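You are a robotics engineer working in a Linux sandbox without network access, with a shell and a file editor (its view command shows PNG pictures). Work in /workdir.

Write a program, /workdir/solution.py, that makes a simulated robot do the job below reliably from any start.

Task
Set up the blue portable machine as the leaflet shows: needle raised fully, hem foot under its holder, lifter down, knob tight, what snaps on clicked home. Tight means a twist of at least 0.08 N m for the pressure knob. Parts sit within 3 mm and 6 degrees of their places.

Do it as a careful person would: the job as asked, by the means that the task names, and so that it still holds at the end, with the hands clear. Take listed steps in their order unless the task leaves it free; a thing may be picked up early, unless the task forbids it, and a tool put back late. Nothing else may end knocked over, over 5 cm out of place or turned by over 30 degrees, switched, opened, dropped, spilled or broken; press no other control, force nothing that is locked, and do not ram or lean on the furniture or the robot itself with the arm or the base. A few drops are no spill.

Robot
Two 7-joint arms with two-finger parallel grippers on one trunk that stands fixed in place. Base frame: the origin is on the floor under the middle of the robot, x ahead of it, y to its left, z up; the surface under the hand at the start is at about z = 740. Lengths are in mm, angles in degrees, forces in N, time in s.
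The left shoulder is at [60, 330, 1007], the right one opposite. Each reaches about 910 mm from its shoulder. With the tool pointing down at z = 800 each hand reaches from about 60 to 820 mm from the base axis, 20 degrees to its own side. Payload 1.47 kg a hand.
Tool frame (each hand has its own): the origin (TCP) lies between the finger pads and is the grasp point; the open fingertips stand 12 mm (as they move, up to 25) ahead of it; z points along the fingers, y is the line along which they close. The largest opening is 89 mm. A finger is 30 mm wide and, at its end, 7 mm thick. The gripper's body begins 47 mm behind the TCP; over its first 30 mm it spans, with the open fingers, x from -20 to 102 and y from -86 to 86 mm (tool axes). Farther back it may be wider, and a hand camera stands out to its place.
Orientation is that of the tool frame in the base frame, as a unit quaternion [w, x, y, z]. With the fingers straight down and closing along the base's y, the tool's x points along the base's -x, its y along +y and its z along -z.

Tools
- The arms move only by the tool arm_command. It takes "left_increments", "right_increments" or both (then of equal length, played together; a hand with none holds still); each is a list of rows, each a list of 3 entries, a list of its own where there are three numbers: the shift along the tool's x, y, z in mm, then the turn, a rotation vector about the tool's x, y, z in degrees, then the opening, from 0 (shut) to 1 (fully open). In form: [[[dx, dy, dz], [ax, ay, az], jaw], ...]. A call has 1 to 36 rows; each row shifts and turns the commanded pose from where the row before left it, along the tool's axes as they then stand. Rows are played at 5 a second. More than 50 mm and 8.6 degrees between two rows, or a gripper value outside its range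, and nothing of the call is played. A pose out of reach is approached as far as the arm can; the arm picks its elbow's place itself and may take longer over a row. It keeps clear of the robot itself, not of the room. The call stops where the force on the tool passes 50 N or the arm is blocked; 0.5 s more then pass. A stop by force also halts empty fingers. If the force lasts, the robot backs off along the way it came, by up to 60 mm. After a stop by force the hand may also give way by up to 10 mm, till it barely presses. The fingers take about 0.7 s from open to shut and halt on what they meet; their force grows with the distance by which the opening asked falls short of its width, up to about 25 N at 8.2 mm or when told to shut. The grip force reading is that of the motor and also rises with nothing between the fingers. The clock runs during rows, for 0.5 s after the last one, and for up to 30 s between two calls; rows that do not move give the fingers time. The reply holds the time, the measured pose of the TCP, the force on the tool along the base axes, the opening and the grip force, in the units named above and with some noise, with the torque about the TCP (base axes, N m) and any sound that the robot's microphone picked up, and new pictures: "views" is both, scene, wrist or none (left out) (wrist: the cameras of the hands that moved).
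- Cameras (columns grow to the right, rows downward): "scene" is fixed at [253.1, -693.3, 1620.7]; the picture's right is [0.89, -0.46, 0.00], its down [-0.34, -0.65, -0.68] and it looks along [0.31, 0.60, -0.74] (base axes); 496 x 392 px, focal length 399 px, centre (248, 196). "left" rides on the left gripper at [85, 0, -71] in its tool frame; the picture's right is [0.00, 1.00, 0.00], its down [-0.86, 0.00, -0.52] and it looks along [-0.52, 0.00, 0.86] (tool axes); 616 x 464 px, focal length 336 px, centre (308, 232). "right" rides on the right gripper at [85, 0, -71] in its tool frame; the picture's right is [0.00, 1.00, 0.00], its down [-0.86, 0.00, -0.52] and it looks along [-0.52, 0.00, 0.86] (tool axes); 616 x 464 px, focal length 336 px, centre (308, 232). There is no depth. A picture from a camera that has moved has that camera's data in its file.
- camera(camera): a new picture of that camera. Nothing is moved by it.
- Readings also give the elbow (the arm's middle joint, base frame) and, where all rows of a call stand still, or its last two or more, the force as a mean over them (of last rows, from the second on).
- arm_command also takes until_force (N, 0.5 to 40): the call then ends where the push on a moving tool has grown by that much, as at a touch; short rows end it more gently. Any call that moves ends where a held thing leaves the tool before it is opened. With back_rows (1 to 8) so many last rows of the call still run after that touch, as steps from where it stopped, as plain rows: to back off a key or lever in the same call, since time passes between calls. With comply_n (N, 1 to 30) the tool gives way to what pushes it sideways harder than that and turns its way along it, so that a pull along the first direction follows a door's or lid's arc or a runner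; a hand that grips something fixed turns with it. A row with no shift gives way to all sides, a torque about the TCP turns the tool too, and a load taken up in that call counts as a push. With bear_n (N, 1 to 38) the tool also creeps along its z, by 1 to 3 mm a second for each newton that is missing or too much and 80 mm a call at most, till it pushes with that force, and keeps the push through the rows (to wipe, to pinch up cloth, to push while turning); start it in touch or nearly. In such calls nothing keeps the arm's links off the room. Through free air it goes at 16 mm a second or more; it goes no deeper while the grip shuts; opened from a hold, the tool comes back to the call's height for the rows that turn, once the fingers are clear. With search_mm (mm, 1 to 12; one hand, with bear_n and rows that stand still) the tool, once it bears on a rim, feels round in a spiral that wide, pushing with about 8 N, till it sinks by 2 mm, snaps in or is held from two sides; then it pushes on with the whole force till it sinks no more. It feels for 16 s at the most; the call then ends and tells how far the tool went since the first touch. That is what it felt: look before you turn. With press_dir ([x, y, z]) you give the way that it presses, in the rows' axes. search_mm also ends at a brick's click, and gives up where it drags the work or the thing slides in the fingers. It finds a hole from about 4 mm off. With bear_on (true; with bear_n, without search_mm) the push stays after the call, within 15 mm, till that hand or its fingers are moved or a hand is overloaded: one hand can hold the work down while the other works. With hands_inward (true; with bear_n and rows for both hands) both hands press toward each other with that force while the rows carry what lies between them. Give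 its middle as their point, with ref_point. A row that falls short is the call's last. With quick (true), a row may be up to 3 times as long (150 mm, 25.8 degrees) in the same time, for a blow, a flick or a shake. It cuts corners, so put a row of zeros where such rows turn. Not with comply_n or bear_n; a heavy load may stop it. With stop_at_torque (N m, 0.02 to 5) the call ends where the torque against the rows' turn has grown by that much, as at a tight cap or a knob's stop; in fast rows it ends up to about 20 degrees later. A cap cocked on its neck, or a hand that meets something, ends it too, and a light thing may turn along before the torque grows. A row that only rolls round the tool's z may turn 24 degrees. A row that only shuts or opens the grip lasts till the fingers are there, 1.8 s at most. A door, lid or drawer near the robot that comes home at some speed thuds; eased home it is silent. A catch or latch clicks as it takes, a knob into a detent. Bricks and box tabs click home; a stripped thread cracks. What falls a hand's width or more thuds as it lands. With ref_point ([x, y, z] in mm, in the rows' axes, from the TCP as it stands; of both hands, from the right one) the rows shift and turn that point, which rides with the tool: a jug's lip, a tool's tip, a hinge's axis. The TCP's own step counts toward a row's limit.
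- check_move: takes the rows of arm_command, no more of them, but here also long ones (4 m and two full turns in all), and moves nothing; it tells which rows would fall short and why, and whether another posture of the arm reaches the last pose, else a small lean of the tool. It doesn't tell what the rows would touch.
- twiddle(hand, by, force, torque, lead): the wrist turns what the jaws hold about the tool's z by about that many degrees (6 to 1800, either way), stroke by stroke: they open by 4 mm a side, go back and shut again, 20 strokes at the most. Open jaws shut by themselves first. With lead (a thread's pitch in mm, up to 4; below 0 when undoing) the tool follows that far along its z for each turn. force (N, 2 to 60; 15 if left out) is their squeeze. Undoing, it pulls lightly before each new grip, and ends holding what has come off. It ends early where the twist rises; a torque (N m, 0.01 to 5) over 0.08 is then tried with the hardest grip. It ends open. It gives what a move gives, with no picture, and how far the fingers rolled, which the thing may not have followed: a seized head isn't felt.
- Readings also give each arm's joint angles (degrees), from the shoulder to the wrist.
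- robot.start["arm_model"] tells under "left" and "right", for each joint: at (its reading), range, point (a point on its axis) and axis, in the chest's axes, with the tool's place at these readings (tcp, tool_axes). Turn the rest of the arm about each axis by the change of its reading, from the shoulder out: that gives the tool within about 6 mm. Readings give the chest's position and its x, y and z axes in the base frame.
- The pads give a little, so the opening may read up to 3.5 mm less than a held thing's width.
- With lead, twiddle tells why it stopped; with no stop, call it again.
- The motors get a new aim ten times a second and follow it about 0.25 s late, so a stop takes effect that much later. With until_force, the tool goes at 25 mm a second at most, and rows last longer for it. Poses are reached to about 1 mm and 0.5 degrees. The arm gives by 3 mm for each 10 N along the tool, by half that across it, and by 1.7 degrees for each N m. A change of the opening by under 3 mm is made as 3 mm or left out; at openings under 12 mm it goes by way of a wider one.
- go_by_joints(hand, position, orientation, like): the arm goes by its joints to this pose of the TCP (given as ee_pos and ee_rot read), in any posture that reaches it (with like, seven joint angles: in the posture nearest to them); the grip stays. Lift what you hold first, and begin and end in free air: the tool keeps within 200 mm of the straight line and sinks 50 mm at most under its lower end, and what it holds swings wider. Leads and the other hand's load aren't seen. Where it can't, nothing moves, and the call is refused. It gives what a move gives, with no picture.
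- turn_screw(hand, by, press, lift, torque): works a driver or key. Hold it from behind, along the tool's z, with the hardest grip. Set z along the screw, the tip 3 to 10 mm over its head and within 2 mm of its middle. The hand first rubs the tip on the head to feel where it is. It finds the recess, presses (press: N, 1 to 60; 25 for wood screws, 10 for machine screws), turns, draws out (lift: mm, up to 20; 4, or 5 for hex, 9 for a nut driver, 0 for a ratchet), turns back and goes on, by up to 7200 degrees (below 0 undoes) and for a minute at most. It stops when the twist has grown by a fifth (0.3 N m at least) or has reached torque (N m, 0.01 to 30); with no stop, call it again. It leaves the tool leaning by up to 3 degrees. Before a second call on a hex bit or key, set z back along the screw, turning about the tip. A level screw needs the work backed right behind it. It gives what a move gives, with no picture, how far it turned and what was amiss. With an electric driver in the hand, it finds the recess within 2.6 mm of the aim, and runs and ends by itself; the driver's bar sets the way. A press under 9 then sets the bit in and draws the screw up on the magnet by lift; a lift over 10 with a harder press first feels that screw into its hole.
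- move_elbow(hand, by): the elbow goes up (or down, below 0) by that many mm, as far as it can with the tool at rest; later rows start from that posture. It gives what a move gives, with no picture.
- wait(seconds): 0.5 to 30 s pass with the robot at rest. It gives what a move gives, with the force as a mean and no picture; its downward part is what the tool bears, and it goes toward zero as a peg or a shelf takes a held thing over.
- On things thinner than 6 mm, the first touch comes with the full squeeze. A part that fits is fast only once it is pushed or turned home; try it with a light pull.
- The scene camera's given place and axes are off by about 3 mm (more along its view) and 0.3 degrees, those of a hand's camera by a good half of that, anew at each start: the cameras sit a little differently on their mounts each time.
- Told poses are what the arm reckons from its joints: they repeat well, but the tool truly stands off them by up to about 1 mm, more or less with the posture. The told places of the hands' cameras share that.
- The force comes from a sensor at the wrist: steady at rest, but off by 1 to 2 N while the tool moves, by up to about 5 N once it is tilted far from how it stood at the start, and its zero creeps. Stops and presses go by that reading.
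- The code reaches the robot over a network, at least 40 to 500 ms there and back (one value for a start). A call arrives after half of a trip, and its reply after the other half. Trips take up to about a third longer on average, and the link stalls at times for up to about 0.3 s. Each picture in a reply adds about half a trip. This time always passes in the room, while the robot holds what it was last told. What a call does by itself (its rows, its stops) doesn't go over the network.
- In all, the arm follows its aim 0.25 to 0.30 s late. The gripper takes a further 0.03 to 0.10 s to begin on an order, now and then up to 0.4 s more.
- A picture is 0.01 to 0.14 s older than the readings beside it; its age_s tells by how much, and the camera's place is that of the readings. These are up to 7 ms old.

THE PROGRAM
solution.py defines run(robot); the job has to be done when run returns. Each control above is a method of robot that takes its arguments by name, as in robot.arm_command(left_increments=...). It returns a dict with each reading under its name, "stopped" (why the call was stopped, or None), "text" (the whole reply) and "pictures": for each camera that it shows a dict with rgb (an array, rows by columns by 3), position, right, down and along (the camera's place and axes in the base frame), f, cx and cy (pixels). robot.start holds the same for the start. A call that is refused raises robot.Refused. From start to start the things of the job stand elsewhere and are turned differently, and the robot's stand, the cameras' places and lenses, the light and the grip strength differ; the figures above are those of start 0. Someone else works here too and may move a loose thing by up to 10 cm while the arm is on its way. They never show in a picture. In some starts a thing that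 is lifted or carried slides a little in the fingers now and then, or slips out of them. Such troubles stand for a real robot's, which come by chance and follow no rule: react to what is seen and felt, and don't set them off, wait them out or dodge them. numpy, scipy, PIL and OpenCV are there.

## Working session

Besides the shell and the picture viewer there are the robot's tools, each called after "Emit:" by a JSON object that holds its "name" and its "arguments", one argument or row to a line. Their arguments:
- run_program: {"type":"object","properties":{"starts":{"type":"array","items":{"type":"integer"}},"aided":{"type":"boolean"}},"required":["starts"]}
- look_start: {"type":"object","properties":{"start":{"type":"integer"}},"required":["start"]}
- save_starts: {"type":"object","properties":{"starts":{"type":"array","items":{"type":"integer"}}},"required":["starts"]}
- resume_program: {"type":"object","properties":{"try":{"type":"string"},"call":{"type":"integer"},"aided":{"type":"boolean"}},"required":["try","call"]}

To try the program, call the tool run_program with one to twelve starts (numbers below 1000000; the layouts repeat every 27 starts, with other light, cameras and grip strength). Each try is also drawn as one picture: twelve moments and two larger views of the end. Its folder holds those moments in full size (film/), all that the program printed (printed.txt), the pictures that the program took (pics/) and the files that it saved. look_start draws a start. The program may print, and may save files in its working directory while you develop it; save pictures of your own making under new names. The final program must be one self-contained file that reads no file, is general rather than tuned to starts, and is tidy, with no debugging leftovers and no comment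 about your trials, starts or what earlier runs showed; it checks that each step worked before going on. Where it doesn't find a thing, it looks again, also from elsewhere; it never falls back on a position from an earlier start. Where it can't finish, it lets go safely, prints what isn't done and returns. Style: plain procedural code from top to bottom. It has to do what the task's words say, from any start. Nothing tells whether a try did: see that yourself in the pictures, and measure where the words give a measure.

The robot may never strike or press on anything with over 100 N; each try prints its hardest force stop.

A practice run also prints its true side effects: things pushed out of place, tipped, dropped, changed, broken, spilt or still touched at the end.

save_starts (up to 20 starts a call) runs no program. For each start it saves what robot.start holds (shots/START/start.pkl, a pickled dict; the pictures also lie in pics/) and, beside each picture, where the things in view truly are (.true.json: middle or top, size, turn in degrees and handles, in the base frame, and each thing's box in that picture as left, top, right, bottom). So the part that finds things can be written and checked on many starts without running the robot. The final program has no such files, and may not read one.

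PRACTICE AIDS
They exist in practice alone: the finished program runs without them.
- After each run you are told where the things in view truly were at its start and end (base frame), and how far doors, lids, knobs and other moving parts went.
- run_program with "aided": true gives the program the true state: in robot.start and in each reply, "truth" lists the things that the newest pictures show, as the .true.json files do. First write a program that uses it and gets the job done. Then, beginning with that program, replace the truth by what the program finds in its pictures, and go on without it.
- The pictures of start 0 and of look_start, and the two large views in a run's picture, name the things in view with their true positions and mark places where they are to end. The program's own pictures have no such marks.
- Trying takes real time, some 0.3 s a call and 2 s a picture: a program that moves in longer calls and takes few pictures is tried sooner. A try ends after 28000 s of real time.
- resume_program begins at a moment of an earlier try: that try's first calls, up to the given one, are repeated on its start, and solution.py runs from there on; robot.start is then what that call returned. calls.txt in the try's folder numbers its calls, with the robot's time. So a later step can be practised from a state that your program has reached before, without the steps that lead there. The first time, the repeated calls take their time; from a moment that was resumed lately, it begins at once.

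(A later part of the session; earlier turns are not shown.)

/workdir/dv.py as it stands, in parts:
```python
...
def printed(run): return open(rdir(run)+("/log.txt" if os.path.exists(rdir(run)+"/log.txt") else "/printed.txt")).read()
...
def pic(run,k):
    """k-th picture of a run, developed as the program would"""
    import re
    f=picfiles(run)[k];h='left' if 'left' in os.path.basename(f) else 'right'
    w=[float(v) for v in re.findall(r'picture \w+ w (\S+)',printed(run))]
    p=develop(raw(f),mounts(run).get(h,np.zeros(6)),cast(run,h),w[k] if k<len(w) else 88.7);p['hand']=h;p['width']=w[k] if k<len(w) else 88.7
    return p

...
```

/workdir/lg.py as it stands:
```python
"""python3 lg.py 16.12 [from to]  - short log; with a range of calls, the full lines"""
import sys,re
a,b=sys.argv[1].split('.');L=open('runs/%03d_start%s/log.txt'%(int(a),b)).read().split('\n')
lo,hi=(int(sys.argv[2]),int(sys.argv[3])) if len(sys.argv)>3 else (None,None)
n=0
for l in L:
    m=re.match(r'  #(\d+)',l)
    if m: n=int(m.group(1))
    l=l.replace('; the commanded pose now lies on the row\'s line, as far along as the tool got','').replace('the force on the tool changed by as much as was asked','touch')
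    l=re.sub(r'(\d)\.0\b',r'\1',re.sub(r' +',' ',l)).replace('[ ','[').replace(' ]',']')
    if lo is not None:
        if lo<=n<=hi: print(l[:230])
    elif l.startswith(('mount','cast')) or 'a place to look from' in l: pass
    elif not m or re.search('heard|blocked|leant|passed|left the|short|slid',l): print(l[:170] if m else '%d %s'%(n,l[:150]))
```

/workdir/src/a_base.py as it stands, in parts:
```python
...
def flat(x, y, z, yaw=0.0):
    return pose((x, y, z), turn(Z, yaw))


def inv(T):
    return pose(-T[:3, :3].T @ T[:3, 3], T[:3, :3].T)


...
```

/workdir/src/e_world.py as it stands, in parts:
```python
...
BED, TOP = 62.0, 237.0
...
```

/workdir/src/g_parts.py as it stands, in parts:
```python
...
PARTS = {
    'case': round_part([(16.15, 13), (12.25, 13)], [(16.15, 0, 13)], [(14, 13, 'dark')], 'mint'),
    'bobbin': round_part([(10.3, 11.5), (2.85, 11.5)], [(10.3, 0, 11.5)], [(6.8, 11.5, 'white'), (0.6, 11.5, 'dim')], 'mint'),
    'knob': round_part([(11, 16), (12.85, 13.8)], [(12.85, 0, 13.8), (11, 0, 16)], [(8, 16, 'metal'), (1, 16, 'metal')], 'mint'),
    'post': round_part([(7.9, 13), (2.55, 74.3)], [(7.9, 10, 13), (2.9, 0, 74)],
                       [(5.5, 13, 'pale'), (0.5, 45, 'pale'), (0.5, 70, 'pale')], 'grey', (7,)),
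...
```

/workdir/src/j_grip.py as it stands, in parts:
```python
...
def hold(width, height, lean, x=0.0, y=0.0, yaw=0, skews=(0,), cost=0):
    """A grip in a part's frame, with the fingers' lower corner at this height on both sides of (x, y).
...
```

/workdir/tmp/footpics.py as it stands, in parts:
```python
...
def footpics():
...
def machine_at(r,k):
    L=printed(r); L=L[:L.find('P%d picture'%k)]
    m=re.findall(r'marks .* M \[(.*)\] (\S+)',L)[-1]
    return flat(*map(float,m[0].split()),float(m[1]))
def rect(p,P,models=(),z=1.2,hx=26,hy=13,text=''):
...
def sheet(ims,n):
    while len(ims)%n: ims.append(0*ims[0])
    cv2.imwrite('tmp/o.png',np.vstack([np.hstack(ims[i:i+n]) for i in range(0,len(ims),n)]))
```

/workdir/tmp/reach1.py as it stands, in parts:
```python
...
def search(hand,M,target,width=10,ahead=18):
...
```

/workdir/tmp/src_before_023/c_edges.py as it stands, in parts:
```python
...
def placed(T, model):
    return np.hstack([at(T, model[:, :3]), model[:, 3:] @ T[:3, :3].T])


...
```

```bash
cd /workdir && python3 lg.py 32.14 785 845 | cut -c1-135 | grep -v "OTHER\|picture"; python3 lg.py 32.13 760 802 | cut -c1-135| grep -v "OTHER\|picture"
```

```text
 #785 t1214 r [655.4 -197.3 979.2] F [-0.2 0.3 0.1] tz 0.00 w 88.8 
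===== fit hem foot call 785 t 1214 cpu 64
 #786 t1216 r [655.2 -196.6 1019.4] F [-0.6 0.5 0.] tz 0.02 w 88.8 travel 
 #787 t1218 r [526.4 -272.7 871.6] F [-1. -0.1 0.] tz 0.02 w 88.8 
 #788 t1220 r [439.2 -313.6 1130.3] F [-0.2 0.5 0.3] tz 0.01 w 88.8 
 #789 t1224 l [559.9 361.9 840.8] F [-0.7 0.1 0.4] tz 0.07 w 34.6 travel 
begin_at the hem foot 0.4s ('left', 'cost 252', 'head -2 lean 67', [-9, 35, -0, 152, -11, -74, -1])
 #790 t1226 l [559.6 362.2 840.7] F [-0.5 0.1 0.3] tz 0.07 w 88.8 
 #791 t1227 l [559.7 362.2 840.8] F [-0.5 0.1 0.4] tz 0.07 w 88.8 
notice 2.1s foot(575,362,756|-2 0.85)
locate foot [575.7 362.2 756. 0. 0. -3.] 0.87 
 #793 t1231 l [559.7 363.3 796.8] F [-0.6 -0.1 0.5] tz 0.07 w 22.8 
 #794 t1232 l [559.7 363.4 796.9] F [-0.6 -0.1 0.5] tz 0.06 w 22.8 
locate foot [575.7 362.2 756. 0. 0. -2.6] 0.77 
 #796 t1233 l [560.9 362.5 797.] F [-0.8 0.1 0.6] tz 0.06 w 22.8 
 #797 t1234 l [559.6 362.5 780.3] F [-0.9 -0.2 0.5] tz 0.07 w 22.8 until_force=6 
 #798 t1235 l [560.3 363.5 777.4] F [-0.6 -0.2 0.6] tz 0.06 w 22.8 until_force=3 
 #799 t1236 l [559.5 362.7 780.4] F [-0.7 0. 0.4] tz 0.07 w 22.8 
 #800 t1238 l [559.8 363.2 780.8] F [-0.8 -0.2 0.5] tz 0.07 w 22.8 
 #801 t1239 l [559.8 363.1 780.9] F [-0.8 -0.3 0.5] tz 0.07 w 22.8 
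 #802 t1240 l [560.4 362.8 781.4] F [0.1 -0.9 2.9] tz 0.08 w 10.9 
 #803 t1242 l [559.9 362.6 800.6] F [-0.7 -0.1 0.3] tz 0.06 w 10.9 
 #804 t1243 l [560. 362.5 825.7] F [-0.8 -0.1 0.] tz 0.06 w 10.9 
 #805 t1244 l [582.5 247.9 862.2] F [-1.1 -0.6 0.6] tz 0.06 w 10.9 travel 
 #806 t1246 l [531.7 124.1 891.] F [-0.4 -0.2 0.6] tz 0.07 w 10.9 
 #807 t1247 l [614.7 87.7 850.9] F [-0.8 -0.2 0.5] tz 0.07 w 10.9 
begin_at the place of the hem foot 0.2s ('left', 'cost 66', 'head 0 lean 66', [43, 42, -2, 124, 47, -56, -10])
 #808 t1248 l [614.3 87.7 851.2] F [-0.9 -0.2 0.5] tz 0.07 w 10.9 
held moved [0. 0. -0.4 -0. 0.1 -0.] 0.64
marks [0.6 -3.3 0.8 0.1] 0.79 M [643.1 84.5 740.8] 0.30
 #810 t1250 l [642.5 84.9 834.5] F [-0.4 -0.3 0.5] tz 0.06 w 10.9 
 #811 t1250 l [642.3 84.7 834.7] F [-0.5 -0.3 0.5] tz 0.06 w 10.9 
held moved [0.2 -0. -0.4 0. 0.1 0.] 0.76
marks [0.4 0.1 0.2 0.] 0.76 M [643.5 84.5 740.2] 0.35
 #813 t1252 l [660.1 84.7 828.4] F [-0.9 -0.1 0.4] tz 0.07 w 10.9 
 #814 t1253 l [660.6 84.2 829.] F [-0.7 -0.3 0.2] tz 0.06 w 10.9 
 #815 t1254 l [660.6 84.2 828.8] F [-0.7 -0.2 0.3] tz 0.07 w 10.9 
 #816 t1255 l [660.6 84.2 828.8] F [-0.6 -0.2 0.4] tz 0.07 w 10.9 
 #817 t1258 l [671.9 86.5 827.7] F [-2.1 1.3 -0.1] tz 0.07 w 10.9 until_force=3 
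 #818 t1259 l [671.9 86.7 827.6] F [0.4 -1.6 1.1] tz 0.10 w 10.9 
 #819 t1260 l [671.9 86.7 827.4] F [1. -1.7 3.1] tz 0.11 w 10.9 until_force=3 
 #820 t1261 l [671. 87.3 825.3] F [-0.9 -0.3 0.3] tz 0.07 w 15.2 
 #821 t1263 l [642.8 84.4 834.7] F [-0.7 -0.3 0.2] tz 0.07 w 15.2 
 #822 t1264 l [613.8 87.8 851.9] F [-0.3 -0.2 0.4] tz 0.07 w 15.2 
begin_at the place of the hem foot 0.1s ('left', 'cost 60', 'head 0 lean 67', [43, 42, -2, 124, 47, -56, -10])
 #823 t1265 l [614.3 88.2 851.8] F [-0.6 -0.2 0.4] tz 0.07 w 15.2 
foot offset [-0.5 2.5 0. 0. 0. 2.]
 #825 t1267 l [642.2 84.2 834.1] F [-0.8 -0.4 0.4] tz 0.07 w 18.2 
 #826 t1269 l [660.3 85.6 827.8] F [-0.6 -0.2 0.6] tz 0.06 w 18.2 
 #827 t1270 l [660.4 85.4 826.8] F [-0.8 -0.3 0.6] tz 0.07 w 18.2 
 #828 t1271 l [659.5 86.4 827.5] F [-0.7 -0.2 0.4] tz 0.07 w 18.2 
 #829 t1272 l [660.9 85.7 826.9] F [-0.6 0. 0.2] tz 0.07 w 18.2 
 #830 t1274 l [670.8 86.2 826.1] F [-0.6 -0.3 0.3] tz 0.07 w 18.2 until_force=3 
 #831 t1276 l [670.6 84.8 826.6] F [-0.4 -2.4 0.6] tz 0.13 w 6.3 
 #832 t1277 l [671.3 86.3 826.6] F [-0.7 -0.3 0.5] tz 0.07 w 14.9 
 #833 t1279 l [642.8 84.2 834.4] F [-0.8 0.1 0.2] tz 0.06 w 14.9 
 #834 t1280 l [613.7 88.8 851.3] F [-0.9 0. 0.2] tz 0.07 w 14.9 
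begin_at the place of the hem foot 0.1s ('left', 'cost 60', 'head 0 lean 67', [43, 41, -2, 125, 46, -56, -10])
 #835 t1281 l [614.1 88.6 851.5] F [-0.6 -0.1 0.4] tz 0.06 w 14.9 
foot offset [-2. 0. 0. 0. 0. 0.]
fitted hem foot [-2. 0. 0. 0. 0. 0.] clicks 6
===== lower_lifter call 836 t 1281 cpu 69
 #837 t1284 l [531.6 124. 892.6] F [-0.7 -0.2 0.7] tz 0.07 w 14.9 travel 
 #838 t1286 l [570.8 134.4 1022.5] F [-0.8 -0.2 0.2] tz 0.07 w 14.9 
 #839 t1288 l [440.1 313.6 1130.3] F [-0.3 -0.1 -0.1] tz 0.04 w 14.9 
 #840 t1290 r [519.4 -291.2 1010.3] F [-0.6 0.7 -0.2] tz -0.01 w 88.8 travel 
 #841 t1293 r [554.2 20.4 915.4] F [-0.2 1.4 -0.5] tz -0.01 w 88.8 
begin_at the lifter 0.7s ('right', 'cost 90', 'head 0 lean 92', [34, 28, 19, 127, -129, 82, 154])
 #842 t1294 r [554.4 20. 915.5] F [-0.2 1.5 -0.8] tz 0.00 w 0 
 #843 t1296 r [623.9 20.8 916.3] F [-0.1 1.5 -0.7] tz 0.00 w 0 
 #844 t1298 r [623.3 19.4 906.9] F [-0.2 1.5 -0.8] tz 0.00 w 0 until_force=15 
 #845 t1299 r [623.4 20.9 899.5] F [0.1 1.2 -0.3] tz -0.01 w 0 until_force=15 
 #760 t1454 l [575.4 362.8 780.9] F [-0.1 -0.8 0.8] tz -0.01 w 22.8 
 #761 t1455 l [575.9 364. 780.9] F [-0.1 -0.8 0.8] tz -0.01 w 22.8 
 #762 t1457 l [576.1 363.7 780.9] F [0.3 -1.4 3.4] tz 0.00 w 11.1 
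 #763 t1459 l [576. 363.6 800.9] F [0. -0.8 0.6] tz -0.01 w 10.8 
 #764 t1460 l [576.4 363.8 825.7] F [0. -0.8 0.7] tz -0.02 w 10.8 
 #765 t1462 l [589. 244.9 860.8] F [0.1 -1.2 0.7] tz -0.01 w 10.8 travel 
 #766 t1464 l [533.7 122. 891.1] F [0.1 -0.7 0.5] tz -0.01 w 10.8 
 #767 t1466 l [616. 85.8 850.4] F [0.3 -0.7 0.7] tz -0.01 w 10.8 
begin_at the place of the hem foot 0.3s ('left', 'cost 66', 'head 0 lean 67', [43, 42, -2, 124, 46, -55, -10])
 #768 t1467 l [615.9 85.8 850.2] F [0.1 -1. 0.6] tz -0.01 w 10.8 
held moved [0.2 -0. -0. -0. 0. -0.] 0.84
marks [-0.3 -1.7 0.6 -0.3] 0.81 M [644.1 84.2 740.6] -0.41
 #770 t1469 l [643.2 84.8 834.2] F [0. -1. 0.8] tz -0.02 w 10.8 
 #771 t1470 l [643.1 84.6 834.4] F [0. -1. 0.8] tz -0.02 w 10.8 
held moved [-0.1 0. 0.2 -0. -0. -0.] 0.69
marks [0.3 -0. 0.1 -0.2] 0.77 M [644.4 84.3 740.1] -0.65
 #773 t1473 l [661.8 83.8 827.4] F [0.1 -1.1 0.7] tz -0.02 w 10.8 
 #774 t1474 l [661.6 83.6 827.6] F [0.1 -1. 0.9] tz -0.03 w 10.8 
 #775 t1476 l [662.1 84.4 827.4] F [0.1 -0.8 0.6] tz -0.02 w 10.8 
 #776 t1477 l [662. 84. 827.4] F [-0.2 -0.9 0.7] tz -0.01 w 10.8 
 #777 t1480 l [671. 83.8 827.9] F [-0.9 -1. 0.9] tz -0.02 w 10.8 until_force=3 stopped in row 8 (left hand): touch
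 #778 t1482 l [642.8 84. 834.] F [0. -0.6 0.8] tz -0.02 w 10.8 until_force=10 
 #779 t1485 l [616.4 85.4 849.8] F [0.2 -0.7 0.5] tz -0.01 w 10.8 until_force=10 
!! Trying again: something is in the way under the holder
begin_at the place of the hem foot 0.1s ('left', 'cost 62', 'head 0 lean 66', [43, 42, -2, 124, 47, -55, -10])
 #780 t1486 l [616.7 85.7 849.8] F [0.2 -0.9 0.9] tz -0.02 w 10.8 
held moved [0. 0. 0.4 -0. -0.1 -0.] 0.71
marks [-0.7 -0.1 0.5 0.1] 0.83 M [643.7 84.1 740.5] -0.53
 #782 t1489 l [642.7 84.2 833.3] F [0.2 -1. 0.6] tz -0.02 w 10.8 
 #783 t1490 l [642.6 84. 833.6] F [0.1 -0.8 0.7] tz -0.02 w 10.8 
held moved [-0.2 0. 0. -0. -0. -0.] 0.78
marks [0.4 0.3 0.4 -0.1] 0.83 M [644.1 84.5 740.4] -0.65
 #785 t1492 l [662.1 84.6 827.2] F [0. -0.8 0.8] tz -0.02 w 10.8 
 #786 t1494 l [661.9 84.4 827.4] F [0.1 -0.9 0.5] tz -0.01 w 10.8 
 #787 t1496 l [670.6 83.9 827.4] F [-0.1 -1. 0.5] tz -0.02 w 10.8 until_force=3 stopped in row 8 (left hand): touch
 #788 t1499 l [642.5 84.1 834.3] F [0.1 -1.2 0.6] tz -0.01 w 10.8 until_force=10 
 #789 t1501 l [616.8 85.6 849.6] F [0.3 -0.8 0.7] tz -0.02 w 10.8 until_force=10 
!! Trying again: something is in the way under the holder
begin_at the place of the hem foot 0.1s ('left', 'cost 64', 'head 0 lean 66', [43, 42, -2, 123, 47, -55, -10])
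 #790 t1503 l [617.1 85.7 849.6] F [0.2 -0.9 0.7] tz -0.01 w 10.8 
held moved [0.1 -0. 0.2 0. -0. 0.] 0.60
marks [0. -0.4 0.3 0.] 0.82 M [644.1 84. 740.3] -0.64
 #792 t1505 l [643.4 84.2 832.7] F [0. -0.9 0.3] tz -0.02 w 10.8 
 #793 t1506 l [643.6 84.2 832.9] F [0. -0.7 0.4] tz -0.02 w 10.8 
held moved [-0.2 0. 0. 0. -0. -0.] 0.75
marks [0.1 0.3 0.1 0.] 0.75 M [644.2 84.3 740.1] -0.63
 #795 t1509 l [661.6 83.8 827.] F [-0.1 -1. 0.6] tz -0.02 w 10.8 
 #796 t1510 l [661.6 83.8 826.9] F [0. -1.2 0.5] tz -0.02 w 10.8 
 #797 t1511 l [662.6 84.2 826.8] F [-0.1 -0.9 0.7] tz -0.02 w 10.8 
 #798 t1513 l [661.8 84.6 826.6] F [0. -0.8 0.7] tz -0.02 w 10.8 
 #799 t1515 l [670.5 83.8 826.9] F [-0.1 -1.1 0.6] tz -0.02 w 10.8 until_force=3 stopped in row 8 (left hand): touch
 #800 t1518 l [643.2 83.5 832.9] F [0.3 -1. 0.2] tz -0.01 w 10.8 until_force=10 
 #801 t1520 l [617.3 85.5 850.] F [0.3 -1. 0.6] tz -0.01 w 10.8 until_force=10 
!! Trying again: something is in the way under the holder
begin_at the place of the hem foot 0.1s ('left', 'cost 65', 'head 0 lean 66', [43, 42, -3, 123, 48, -55, -11])
 #802 t1522 l [617.1 85.4 849.7] F [0. -1.1 0.7] tz -0.02 w 10.8 
```

```bash
cd /workdir && cat >> tmp/footpics.py <<'E'
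def allfoot(r):
    L=printed(r); i=L.find('fit hem foot'); L=L[i:]; j=L.find('=====',10); L=L[:j]
    lines=L.split('\n'); ims=[]
    for k,l in enumerate(lines):
        m=re.search(r'#(\d+) P(\d+) picture',l)
        if not m: continue
        n=int(m.group(2)); p=pic(r,n); lean=np.degrees(np.arccos(-p['tool'][2,2]))
        if lines[k+1].startswith('held') and lean>60:
            P=p['tool']@inv(hold(11,1,lean,2)['G'])
        elif lines[k+1].startswith('foot offset'):
            P=machine_at(r,n)@flat(47,0,BED)
        else: continue
        ims.append(rect(p,P,[placed(P,PARTS['foot']['edges'])],text='%s #%s w%.1f'%(r,m.group(1),p['width'])))
    return ims
E
python3 - <<'E'
exec(open('tmp/footpics.py').read())
sheet(allfoot('32.14')+allfoot('32.8')+allfoot('32.13')[:4]+allfoot('32.0')[1:]+allfoot('32.16')[2:],6)
E
```

```text
(no output)
```

View /workdir/tmp/o.png

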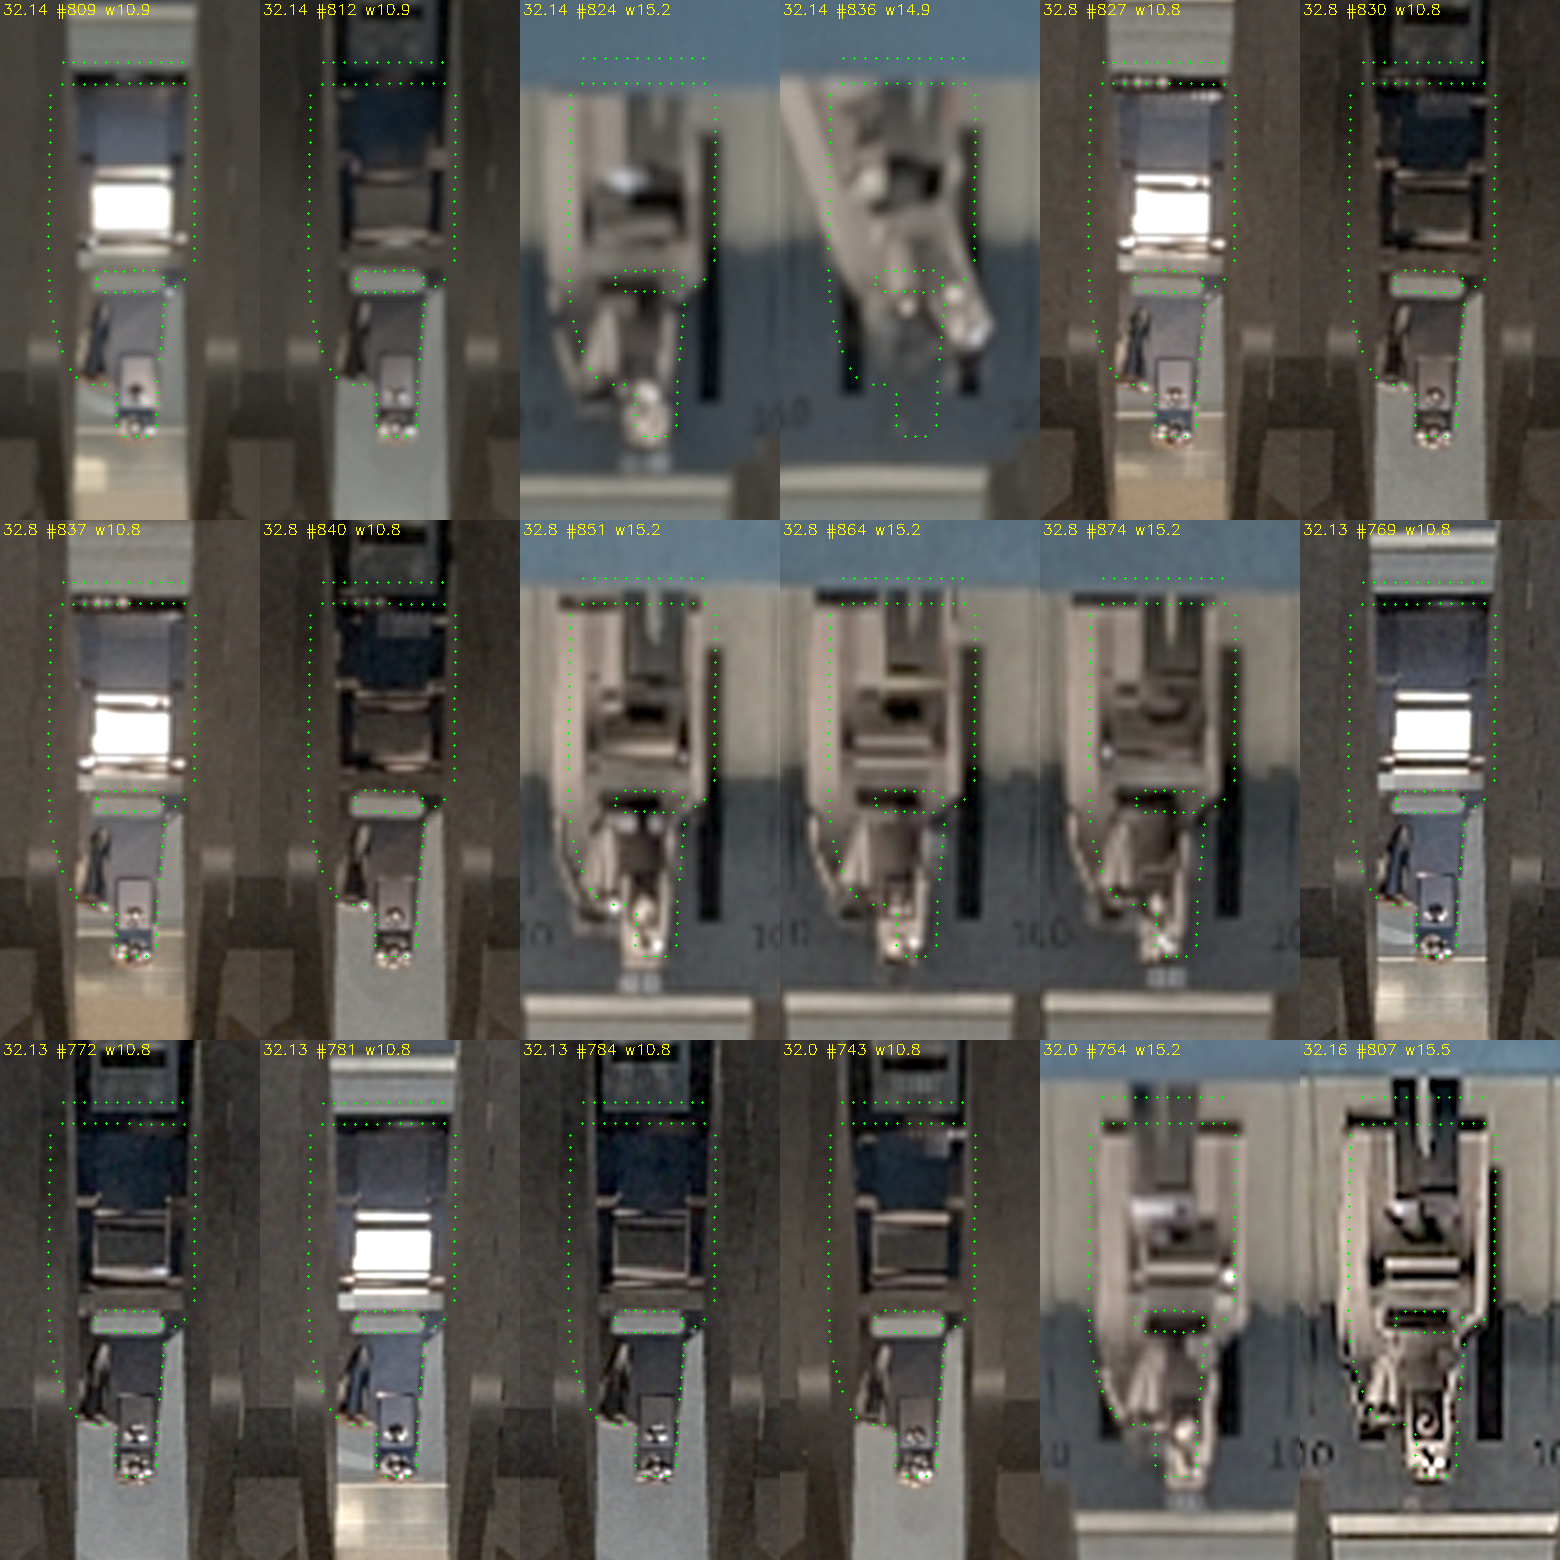

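```bash
cd /workdir && wc -l src/*.py dev.py && cat src/a_base.py src/b_arm.py src/c_edges.py
```

```text
   82 src/a_base.py
  142 src/b_arm.py
  104 src/c_edges.py
  318 src/d_move.py
   39 src/e_world.py
   71 src/f_camera.py
   63 src/g_parts.py
  193 src/h_find.py
  127 src/i_look.py
  188 src/j_grip.py
  260 src/k_place.py
   86 src/l_controls.py
  100 src/m_job.py
  137 dev.py
 1910 total
import heapq

import cv2
import numpy as np
from scipy.spatial.transform import Rotation

X, Y, Z = np.eye(3)
HANDS = ('left', 'right')
TABLE = 740.0
S = {}


class Trouble(Exception):
    """A step did not work out; the text says what was seen or felt."""


class Moved(Trouble):
    """The machine may have been shifted and has to be found anew."""


# ---------------------------------------------------------------- poses

def vec(*v):
    return np.array(v, float)


def unit(v):
    return np.asarray(v, float) / np.linalg.norm(v)


def turn(axis, deg):
    return Rotation.from_rotvec(unit(axis) * np.radians(deg)).as_matrix()


def pose(p=(0, 0, 0), R=np.eye(3)):
    T = np.eye(4)
    T[:3, :3], T[:3, 3] = R, p
    return T


def flat(x, y, z, yaw=0.0):
    return pose((x, y, z), turn(Z, yaw))


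def inv(T):
    return pose(-T[:3, :3].T @ T[:3, 3], T[:3, :3].T)


def at(T, p):
    return np.asarray(p, float) @ T[:3, :3].T + T[:3, 3]


def shifted(T, d):
    return pose(T[:3, 3] + d, T[:3, :3])


def swung(T, point, axis, deg):
    R = turn(axis, deg)
    return pose(point - R @ point, R) @ T


def rotvec(R):
    return np.degrees(Rotation.from_matrix(R).as_rotvec())


def nudge(x):
    """A pose from a shift (mm) and a rotation vector (degrees)."""
    return pose(x[:3], Rotation.from_rotvec(np.radians(x[3:6])).as_matrix())


def yaw_of(T):
    return np.degrees(np.arctan2(T[1, 0], T[0, 0]))


def wrap(deg):
    return (deg + 180) % 360 - 180


def aim(heading, lean, roll=180):
    """Tool axes: fingers leaning from straight down toward the heading; roll 180 has the camera on top."""
    return turn(Z, heading) @ turn(Y, -lean) @ np.diag([-1.0, 1.0, -1.0]) @ turn(Z, roll)


# ---------------------------------------------------------------- the arms' geometry

LOW = vec(-175, -116, -175, -3, -175, -95, -175)
HIGH = vec(175, 118, 175, 181, 175, 178, 175)
SHOULDER = {'left': vec(60, 330, 1007), 'right': vec(60, -330, 1007)}
SENSE = {'left': vec(-1, 1, -1, 1, -1, 1, -1), 'right': np.ones(7)}
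UPPER, FORE, PALM = vec(52.5, 0, 293), vec(-77.5, 0, 342.5), vec(-76, 0, 246.8)
FLIP = np.diag([-1.0, -1.0, 1.0])
WIDEST = 88.7
FINGERS, ARM = 14, 10
NEVER = 1000


def spin(axis, angles):
    i, j = (0, 1) if axis == 'z' else (2, 0)
    R = np.zeros(np.shape(angles) + (3, 3)) + np.eye(3)
    R[..., i, i] = R[..., j, j] = np.cos(angles)
    R[..., j, i] = np.sin(angles)
    R[..., i, j] = -np.sin(angles)
    return R


def links(hand, joints):
    """Elbow, wrist, tool and joint axes for rows of joint angles."""
    a = np.radians(np.atleast_2d(joints) * SENSE[hand])
    R, axes, frames = np.eye(3), [], []
    for k, axis in enumerate('zyzyzyz'):
        R = R @ spin(axis, a[:, k])
        frames.append(R)
        axes.append(R[:, :, 2 if axis == 'z' else 1] * SENSE[hand][k])
    elbow = SHOULDER[hand] + frames[2] @ UPPER
    wrist = elbow + frames[3] @ FORE
    tcp = wrist + frames[5] @ PALM
    pivots = [SHOULDER[hand] + 0 * tcp] * 3 + [elbow, wrist, wrist, tcp]
    return dict(elbow=elbow, wrist=wrist, p=tcp, R=R @ FLIP, axes=np.stack(axes, 1), pivots=np.stack(pivots, 1))


def tool_pose(hand, joints):
    arm = links(hand, joints)
    return pose(arm['p'][0], arm['R'][0])


def postures(hand, T, step=4.0):
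    """Rows of joint angles that put the tool at T, one for each angle of the last joint and each branch."""
    last = np.arange(-170, 171, step)
    R6 = T[:3, :3] @ FLIP @ spin('z', -np.radians(last * SENSE[hand][6]))
    span = T[:3, 3] - R6 @ PALM - SHOULDER[hand]
    d = np.linalg.norm(span, axis=1, keepdims=True)
    u, la, lb = span / d, np.linalg.norm(UPPER), np.linalg.norm(FORE)
    out = []
    with np.errstate(invalid='ignore', divide='ignore'):
        a4 = np.arccos((d[:, 0] ** 2 - la ** 2 - lb ** 2) / (2 * la * lb))
        a4 += np.arctan2(UPPER[0], UPPER[2]) - np.arctan2(FORE[0], FORE[2])
        local = (spin('y', -a4) @ UPPER + FORE) / d
        ux, uz = np.sum(u * R6[:, :, 0], 1), np.sum(u * R6[:, :, 2], 1)
        for bend in (1, -1):
            a6 = np.arctan2(-ux, uz) + bend * np.arccos(local[:, 2] / np.hypot(ux, uz))
            R5 = R6 @ spin('y', -a6)
            v = np.einsum('nij,ni->nj', R5, u) * np.sign(local[:, :1])
            a5 = -np.arctan2(v[:, 1], v[:, 0])
            R3 = R5 @ spin('z', -a5) @ spin('y', -a4)
            for s in (1, -1):
                a1, a3 = np.arctan2(s * R3[:, 1, 2], s * R3[:, 0, 2]), np.arctan2(s * R3[:, 2, 1], -s * R3[:, 2, 0])
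                q = np.degrees(np.c_[a1, s * np.arccos(R3[:, 2, 2]), a3, a4, a5, a6]) * SENSE[hand][:6]
                out.append(np.c_[wrap(q), last])
        q = np.vstack(out)
        return q[np.all((q > LOW) & (q < HIGH), 1)]


def between(A, B, step, degrees):
    """Poses along the straight way from A to B, with B and without A."""
    rv = rotvec(A[:3, :3].T @ B[:3, :3])
    d = B[:3, 3] - A[:3, 3]
    n = int(max(np.linalg.norm(d) / step, np.linalg.norm(rv) / degrees)) + 1
    return [shifted(A @ nudge(np.r_[0, 0, 0, rv * k / n]), d * k / n) for k in range(1, n + 1)]


def follow(hand, joints, T):
    """The least change of the joints that takes the tool to a nearby pose, and what it then misses by."""
    for _ in range(3):
        arm = links(hand, joints)
        miss = np.c_[T[:3, 3] - arm['p'], 200 * np.radians(rotvec(T[:3, :3] @ arm['R'].transpose(0, 2, 1)))]
        J = np.concatenate([np.cross(arm['axes'], arm['p'][:, None] - arm['pivots']), 200 * arm['axes']], 2)
        step = J @ np.linalg.solve(J.transpose(0, 2, 1) @ J + 4 * np.eye(6), miss[..., None])
        joints = joints + np.clip(np.degrees(step[..., 0]), -25, 25)
    return joints, np.linalg.norm(miss, axis=1)


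def tip_depth(width):
    """How far the fingertips stand ahead of the tool's origin at this opening."""
    return np.sqrt(55.0 ** 2 - (width / 2 - 8.9) ** 2) - 30.0


def hand_balls(width):
    """The hand as balls (x, y, z, radius) in the tool's frame; the first ones are the fingers."""
    w, tip = width / 2, tip_depth(width)
    half = [(x, w + 4, tip - 4, 4) for x in (-11, 0, 11)]
    half += [(x, w + 6, tip - z, 6) for x in (-9, 9) for z in (14, 26)]
    half += [(x, w + 10, tip - 42, 11) for x in (-7, 7)]
    half += [(0, w + 26, tip - 56, 17), (0, w + 30, tip - 72, 17), (0, 28, -75, 29), (0, 18, -115, 39)]
    balls = [(x, s * y, z, r) for x, y, z, r in half for s in (1, -1)]
    balls += [(-42, y, z, 17) for y in (-18, 18) for z in (-93, -112)]
    return np.array(balls + [(87, 0, -81, 24), (58, 0, -108, 18), (0, 0, -160, 44), (0, 0, -205, 48), (0, 0, -245, 52)])


def arm_balls(hand, joints, width, load=()):
    """Centres of the balls of hand, load and arm for rows of joint angles, and their radii."""
    arm = links(hand, joints)
    tool = np.vstack([np.reshape(load, (-1, 4)), hand_balls(width)])
    centres = [np.einsum('nij,kj->nki', arm['R'], tool[:, :3]) + arm['p'][:, None]]
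    forearm = arm['axes'][:, 4] * SENSE[hand][4]
    centres += [(arm['wrist'] - k * forearm)[:, None] for k in (0, 50, 100, 160, 220, 290)] + [arm['elbow'][:, None]]
    return np.concatenate(centres, 1), np.r_[tool[:, 3], 58, 60, 60, 58, 60, 70, 85]


def block(T, x0, x1, y0, y1, z0, z1):
    return inv(T @ flat((x0 + x1) / 2, (y0 + y1) / 2, (z0 + z1) / 2)), vec(x1 - x0, y1 - y0, z1 - z0) / 2


def gaps(centres, radii, blocks):
    """Each ball's distance from the nearest block."""
    gap = np.full(centres.shape[:-1], 500.0)
    for back, half in blocks:
        d = np.abs(at(back, centres)) - half
        gap = np.minimum(gap, np.linalg.norm(np.maximum(d, 0), axis=-1) + np.minimum(d.max(-1), 0))
    return gap - radii


def strain(hand, joints):
    """How awkward postures are: near the joints' ends, stretched out, folded up, with a straight wrist, or with the elbow low or aside."""
    arm = links(hand, joints)
    spare = np.minimum(joints - LOW, HIGH - joints)
    cost = np.sum(np.maximum(0, 25 - spare) ** 2, 1) * 0.2 + NEVER * (spare.min(1) < 3) + 0.15 * np.maximum(0, 20 - np.abs(joints[:, 5])) ** 2
    upper, span = arm['elbow'] - SHOULDER[hand], arm['wrist'] - SHOULDER[hand]
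    length = np.linalg.norm(span, axis=1)
    cost += 0.08 * np.maximum(0, length - 610) ** 2 + 0.02 * np.maximum(0, 300 - length) ** 2 + NEVER * ((length > 646) | (length < 205))
    side = np.cross(span, Z)
    cost += 0.15 * np.abs(np.sum(upper * side, 1)) / (np.linalg.norm(side, axis=1) + 1)
    cost += 0.3 * np.maximum(0, 60 - upper[:, 2]) + np.maximum(0, np.abs(joints[:, 0]) - 90)
    return cost + 0.15 * (np.abs(joints[:, 2]) + 0.5 * np.abs(joints[:, 4]))


# ---------------------------------------------------------------- edge models in pictures

def project(pic, points):
    c = (np.asarray(points, float) - pic['T'][:3, 3]) @ pic['T'][:3, :3]
    return c[..., :2] / np.maximum(c[..., 2:], 1) * pic['f'] + pic['centre']


def on_level(pic, uv, z):
    """Where the rays through these pixels meet the level z."""
    uv = (np.asarray(uv, float) - pic['centre']) / pic['f']
    d = np.concatenate([uv, np.ones(uv.shape[:-1] + (1,))], -1) @ pic['T'][:3, :3].T
    return pic['T'][:3, 3] + d * ((z - pic['T'][2, 3]) / np.minimum(d[..., 2:], -1e-3))


def sample(image, uv, how=cv2.INTER_LINEAR):
    uv = np.asarray(uv, np.float32)
    n = uv.size // 2
    grid = np.resize(uv.reshape(-1, 2), (-(-n // 512) * 512, 2)).reshape(-1, 512, 2)
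    out = cv2.remap(image, grid, None, how, borderMode=cv2.BORDER_REPLICATE)
    return out.reshape((-1,) + image.shape[2:])[:n].reshape(uv.shape[:-1] + image.shape[2:])


def shows(pic, points):
    """Which points lie in the picture and are not masked."""
    uv = project(pic, points)
    inside = np.all((uv > 3) & (uv < np.array(pic['rgb'].shape[1::-1]) - 4), -1)
    return inside & (sample(pic['hidden'], uv, cv2.INTER_NEAREST) == 0)


def arc(centre, r, n=36, start=0, end=360, u=X, v=Y):
    """Edge points on a circle; each row holds a point and the edge's direction there."""
    a = np.radians(start + (np.arange(n) + 0.5) * (end - start) / n)[:, None]
    return np.hstack([centre + r * (np.cos(a) * u + np.sin(a) * v), np.cos(a) * v - np.sin(a) * u])


def line(a, b, n=10):
    a, b = np.array(a, float), np.array(b, float)
    return np.hstack([a + (b - a) * (np.arange(n)[:, None] + 1) / (n + 1), np.tile(unit(b - a), (n, 1))])


def outline(corners, gap=3.0):
    ends = zip(corners, list(corners[1:]) + [corners[0]])
    return np.vstack([line(a, b, max(1, int(np.linalg.norm(np.subtract(a, b)) / gap))) for a, b in ends])


def rectangle(x0, x1, y0, y1, z, gap=3.0):
    return outline([(x0, y0, z), (x1, y0, z), (x1, y1, z), (x0, y1, z)], gap)


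def placed(T, model):
    return np.hstack([at(T, model[:, :3]), model[:, 3:] @ T[:3, :3].T])


def across(pic, model):
    """Pixels of a model's points, and the picture's directions along and across the edge."""
    uv = project(pic, model[..., :3])
    along = project(pic, model[..., :3] + 0.1 * model[..., 3:]) - uv
    along /= np.linalg.norm(along, axis=-1, keepdims=True) + 1e-9
    return uv, along, along[..., ::-1] * (-1, 1)


def nearest_edges(pic, model, reach):
    """For each model point the best edge within reach (pixels): its place, normal and strength."""
    uv, along, normal = across(pic, model)
    s = np.arange(-reach - 1, reach + 1.01, 0.25)
    grid = uv[:, None] + normal[:, None] * s[:, None]
    profile = sum(sample(pic['soft'], grid + k * along[:, None], cv2.INTER_CUBIC) for k in (-1, 0, 1)) / 3
    step = np.linalg.norm(profile[:, 4:] - profile[:, :-4], axis=2)
    s = s[2:-2]
    peak = (step[:, 1:-1] >= step[:, :-2]) & (step[:, 1:-1] >= step[:, 2:])
    score = peak * np.sqrt(step[:, 1:-1]) * np.exp(-0.5 * (s[1:-1] / reach) ** 2)
    rows, i = np.arange(len(uv)), score.argmax(1) + 1
    a, b, c = step[rows, i - 1], step[rows, i], step[rows, i + 1]
    offset = s[i] + np.clip(0.125 * (a - c) / np.minimum(a - 2 * b + c, -1e-6), -0.25, 0.25)
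    shade = np.linalg.norm(profile[rows, i + 2], axis=1)
    return uv + normal * offset[:, None], normal, (score.max(1) > 0) * b / np.sqrt(shade + 30)


def fit_edges(pics, models, spread, reaches=(4, 2.5, 1.5), start=None):
    """Fit parameters, each expected within its spread of zero, so that models(x) lie on the pictures' edges.

    Gives the parameters and the share of the visible model points that found their edge."""
    spread = np.array(spread, float)
    x = np.zeros(len(spread)) if start is None else np.array(start, float)
    for reach in reaches:
        found, visible = [], 0
        for pic, model in zip(pics, models(x)):
            uv, normal, strength = nearest_edges(pic, model, reach)
            seen = shows(pic, model[:, :3])
            found.append((uv, normal, seen & (strength > 0.35)))
            visible += seen.sum()

        def misses(x):
            return np.concatenate([np.sum((project(pic, model[ok, :3]) - uv[ok]) * normal[ok], 1)
                                   for pic, model, (uv, normal, ok) in zip(pics, models(x), found)])

        for _ in range(3):
            miss = misses(x)
            J = np.array([(misses(x + d * 0.01) - miss) / 0.01 for d in np.eye(len(x))]).T
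            weight = 1 / (1 + (miss / max(0.4, reach / 4)) ** 2)
            x = x - np.linalg.solve(J.T * weight @ J + np.diag(spread ** -2.0), J.T @ (weight * miss) + x / spread ** 2)
    return x, np.sum(np.abs(misses(x)) < 0.8) / max(visible, 12)
```

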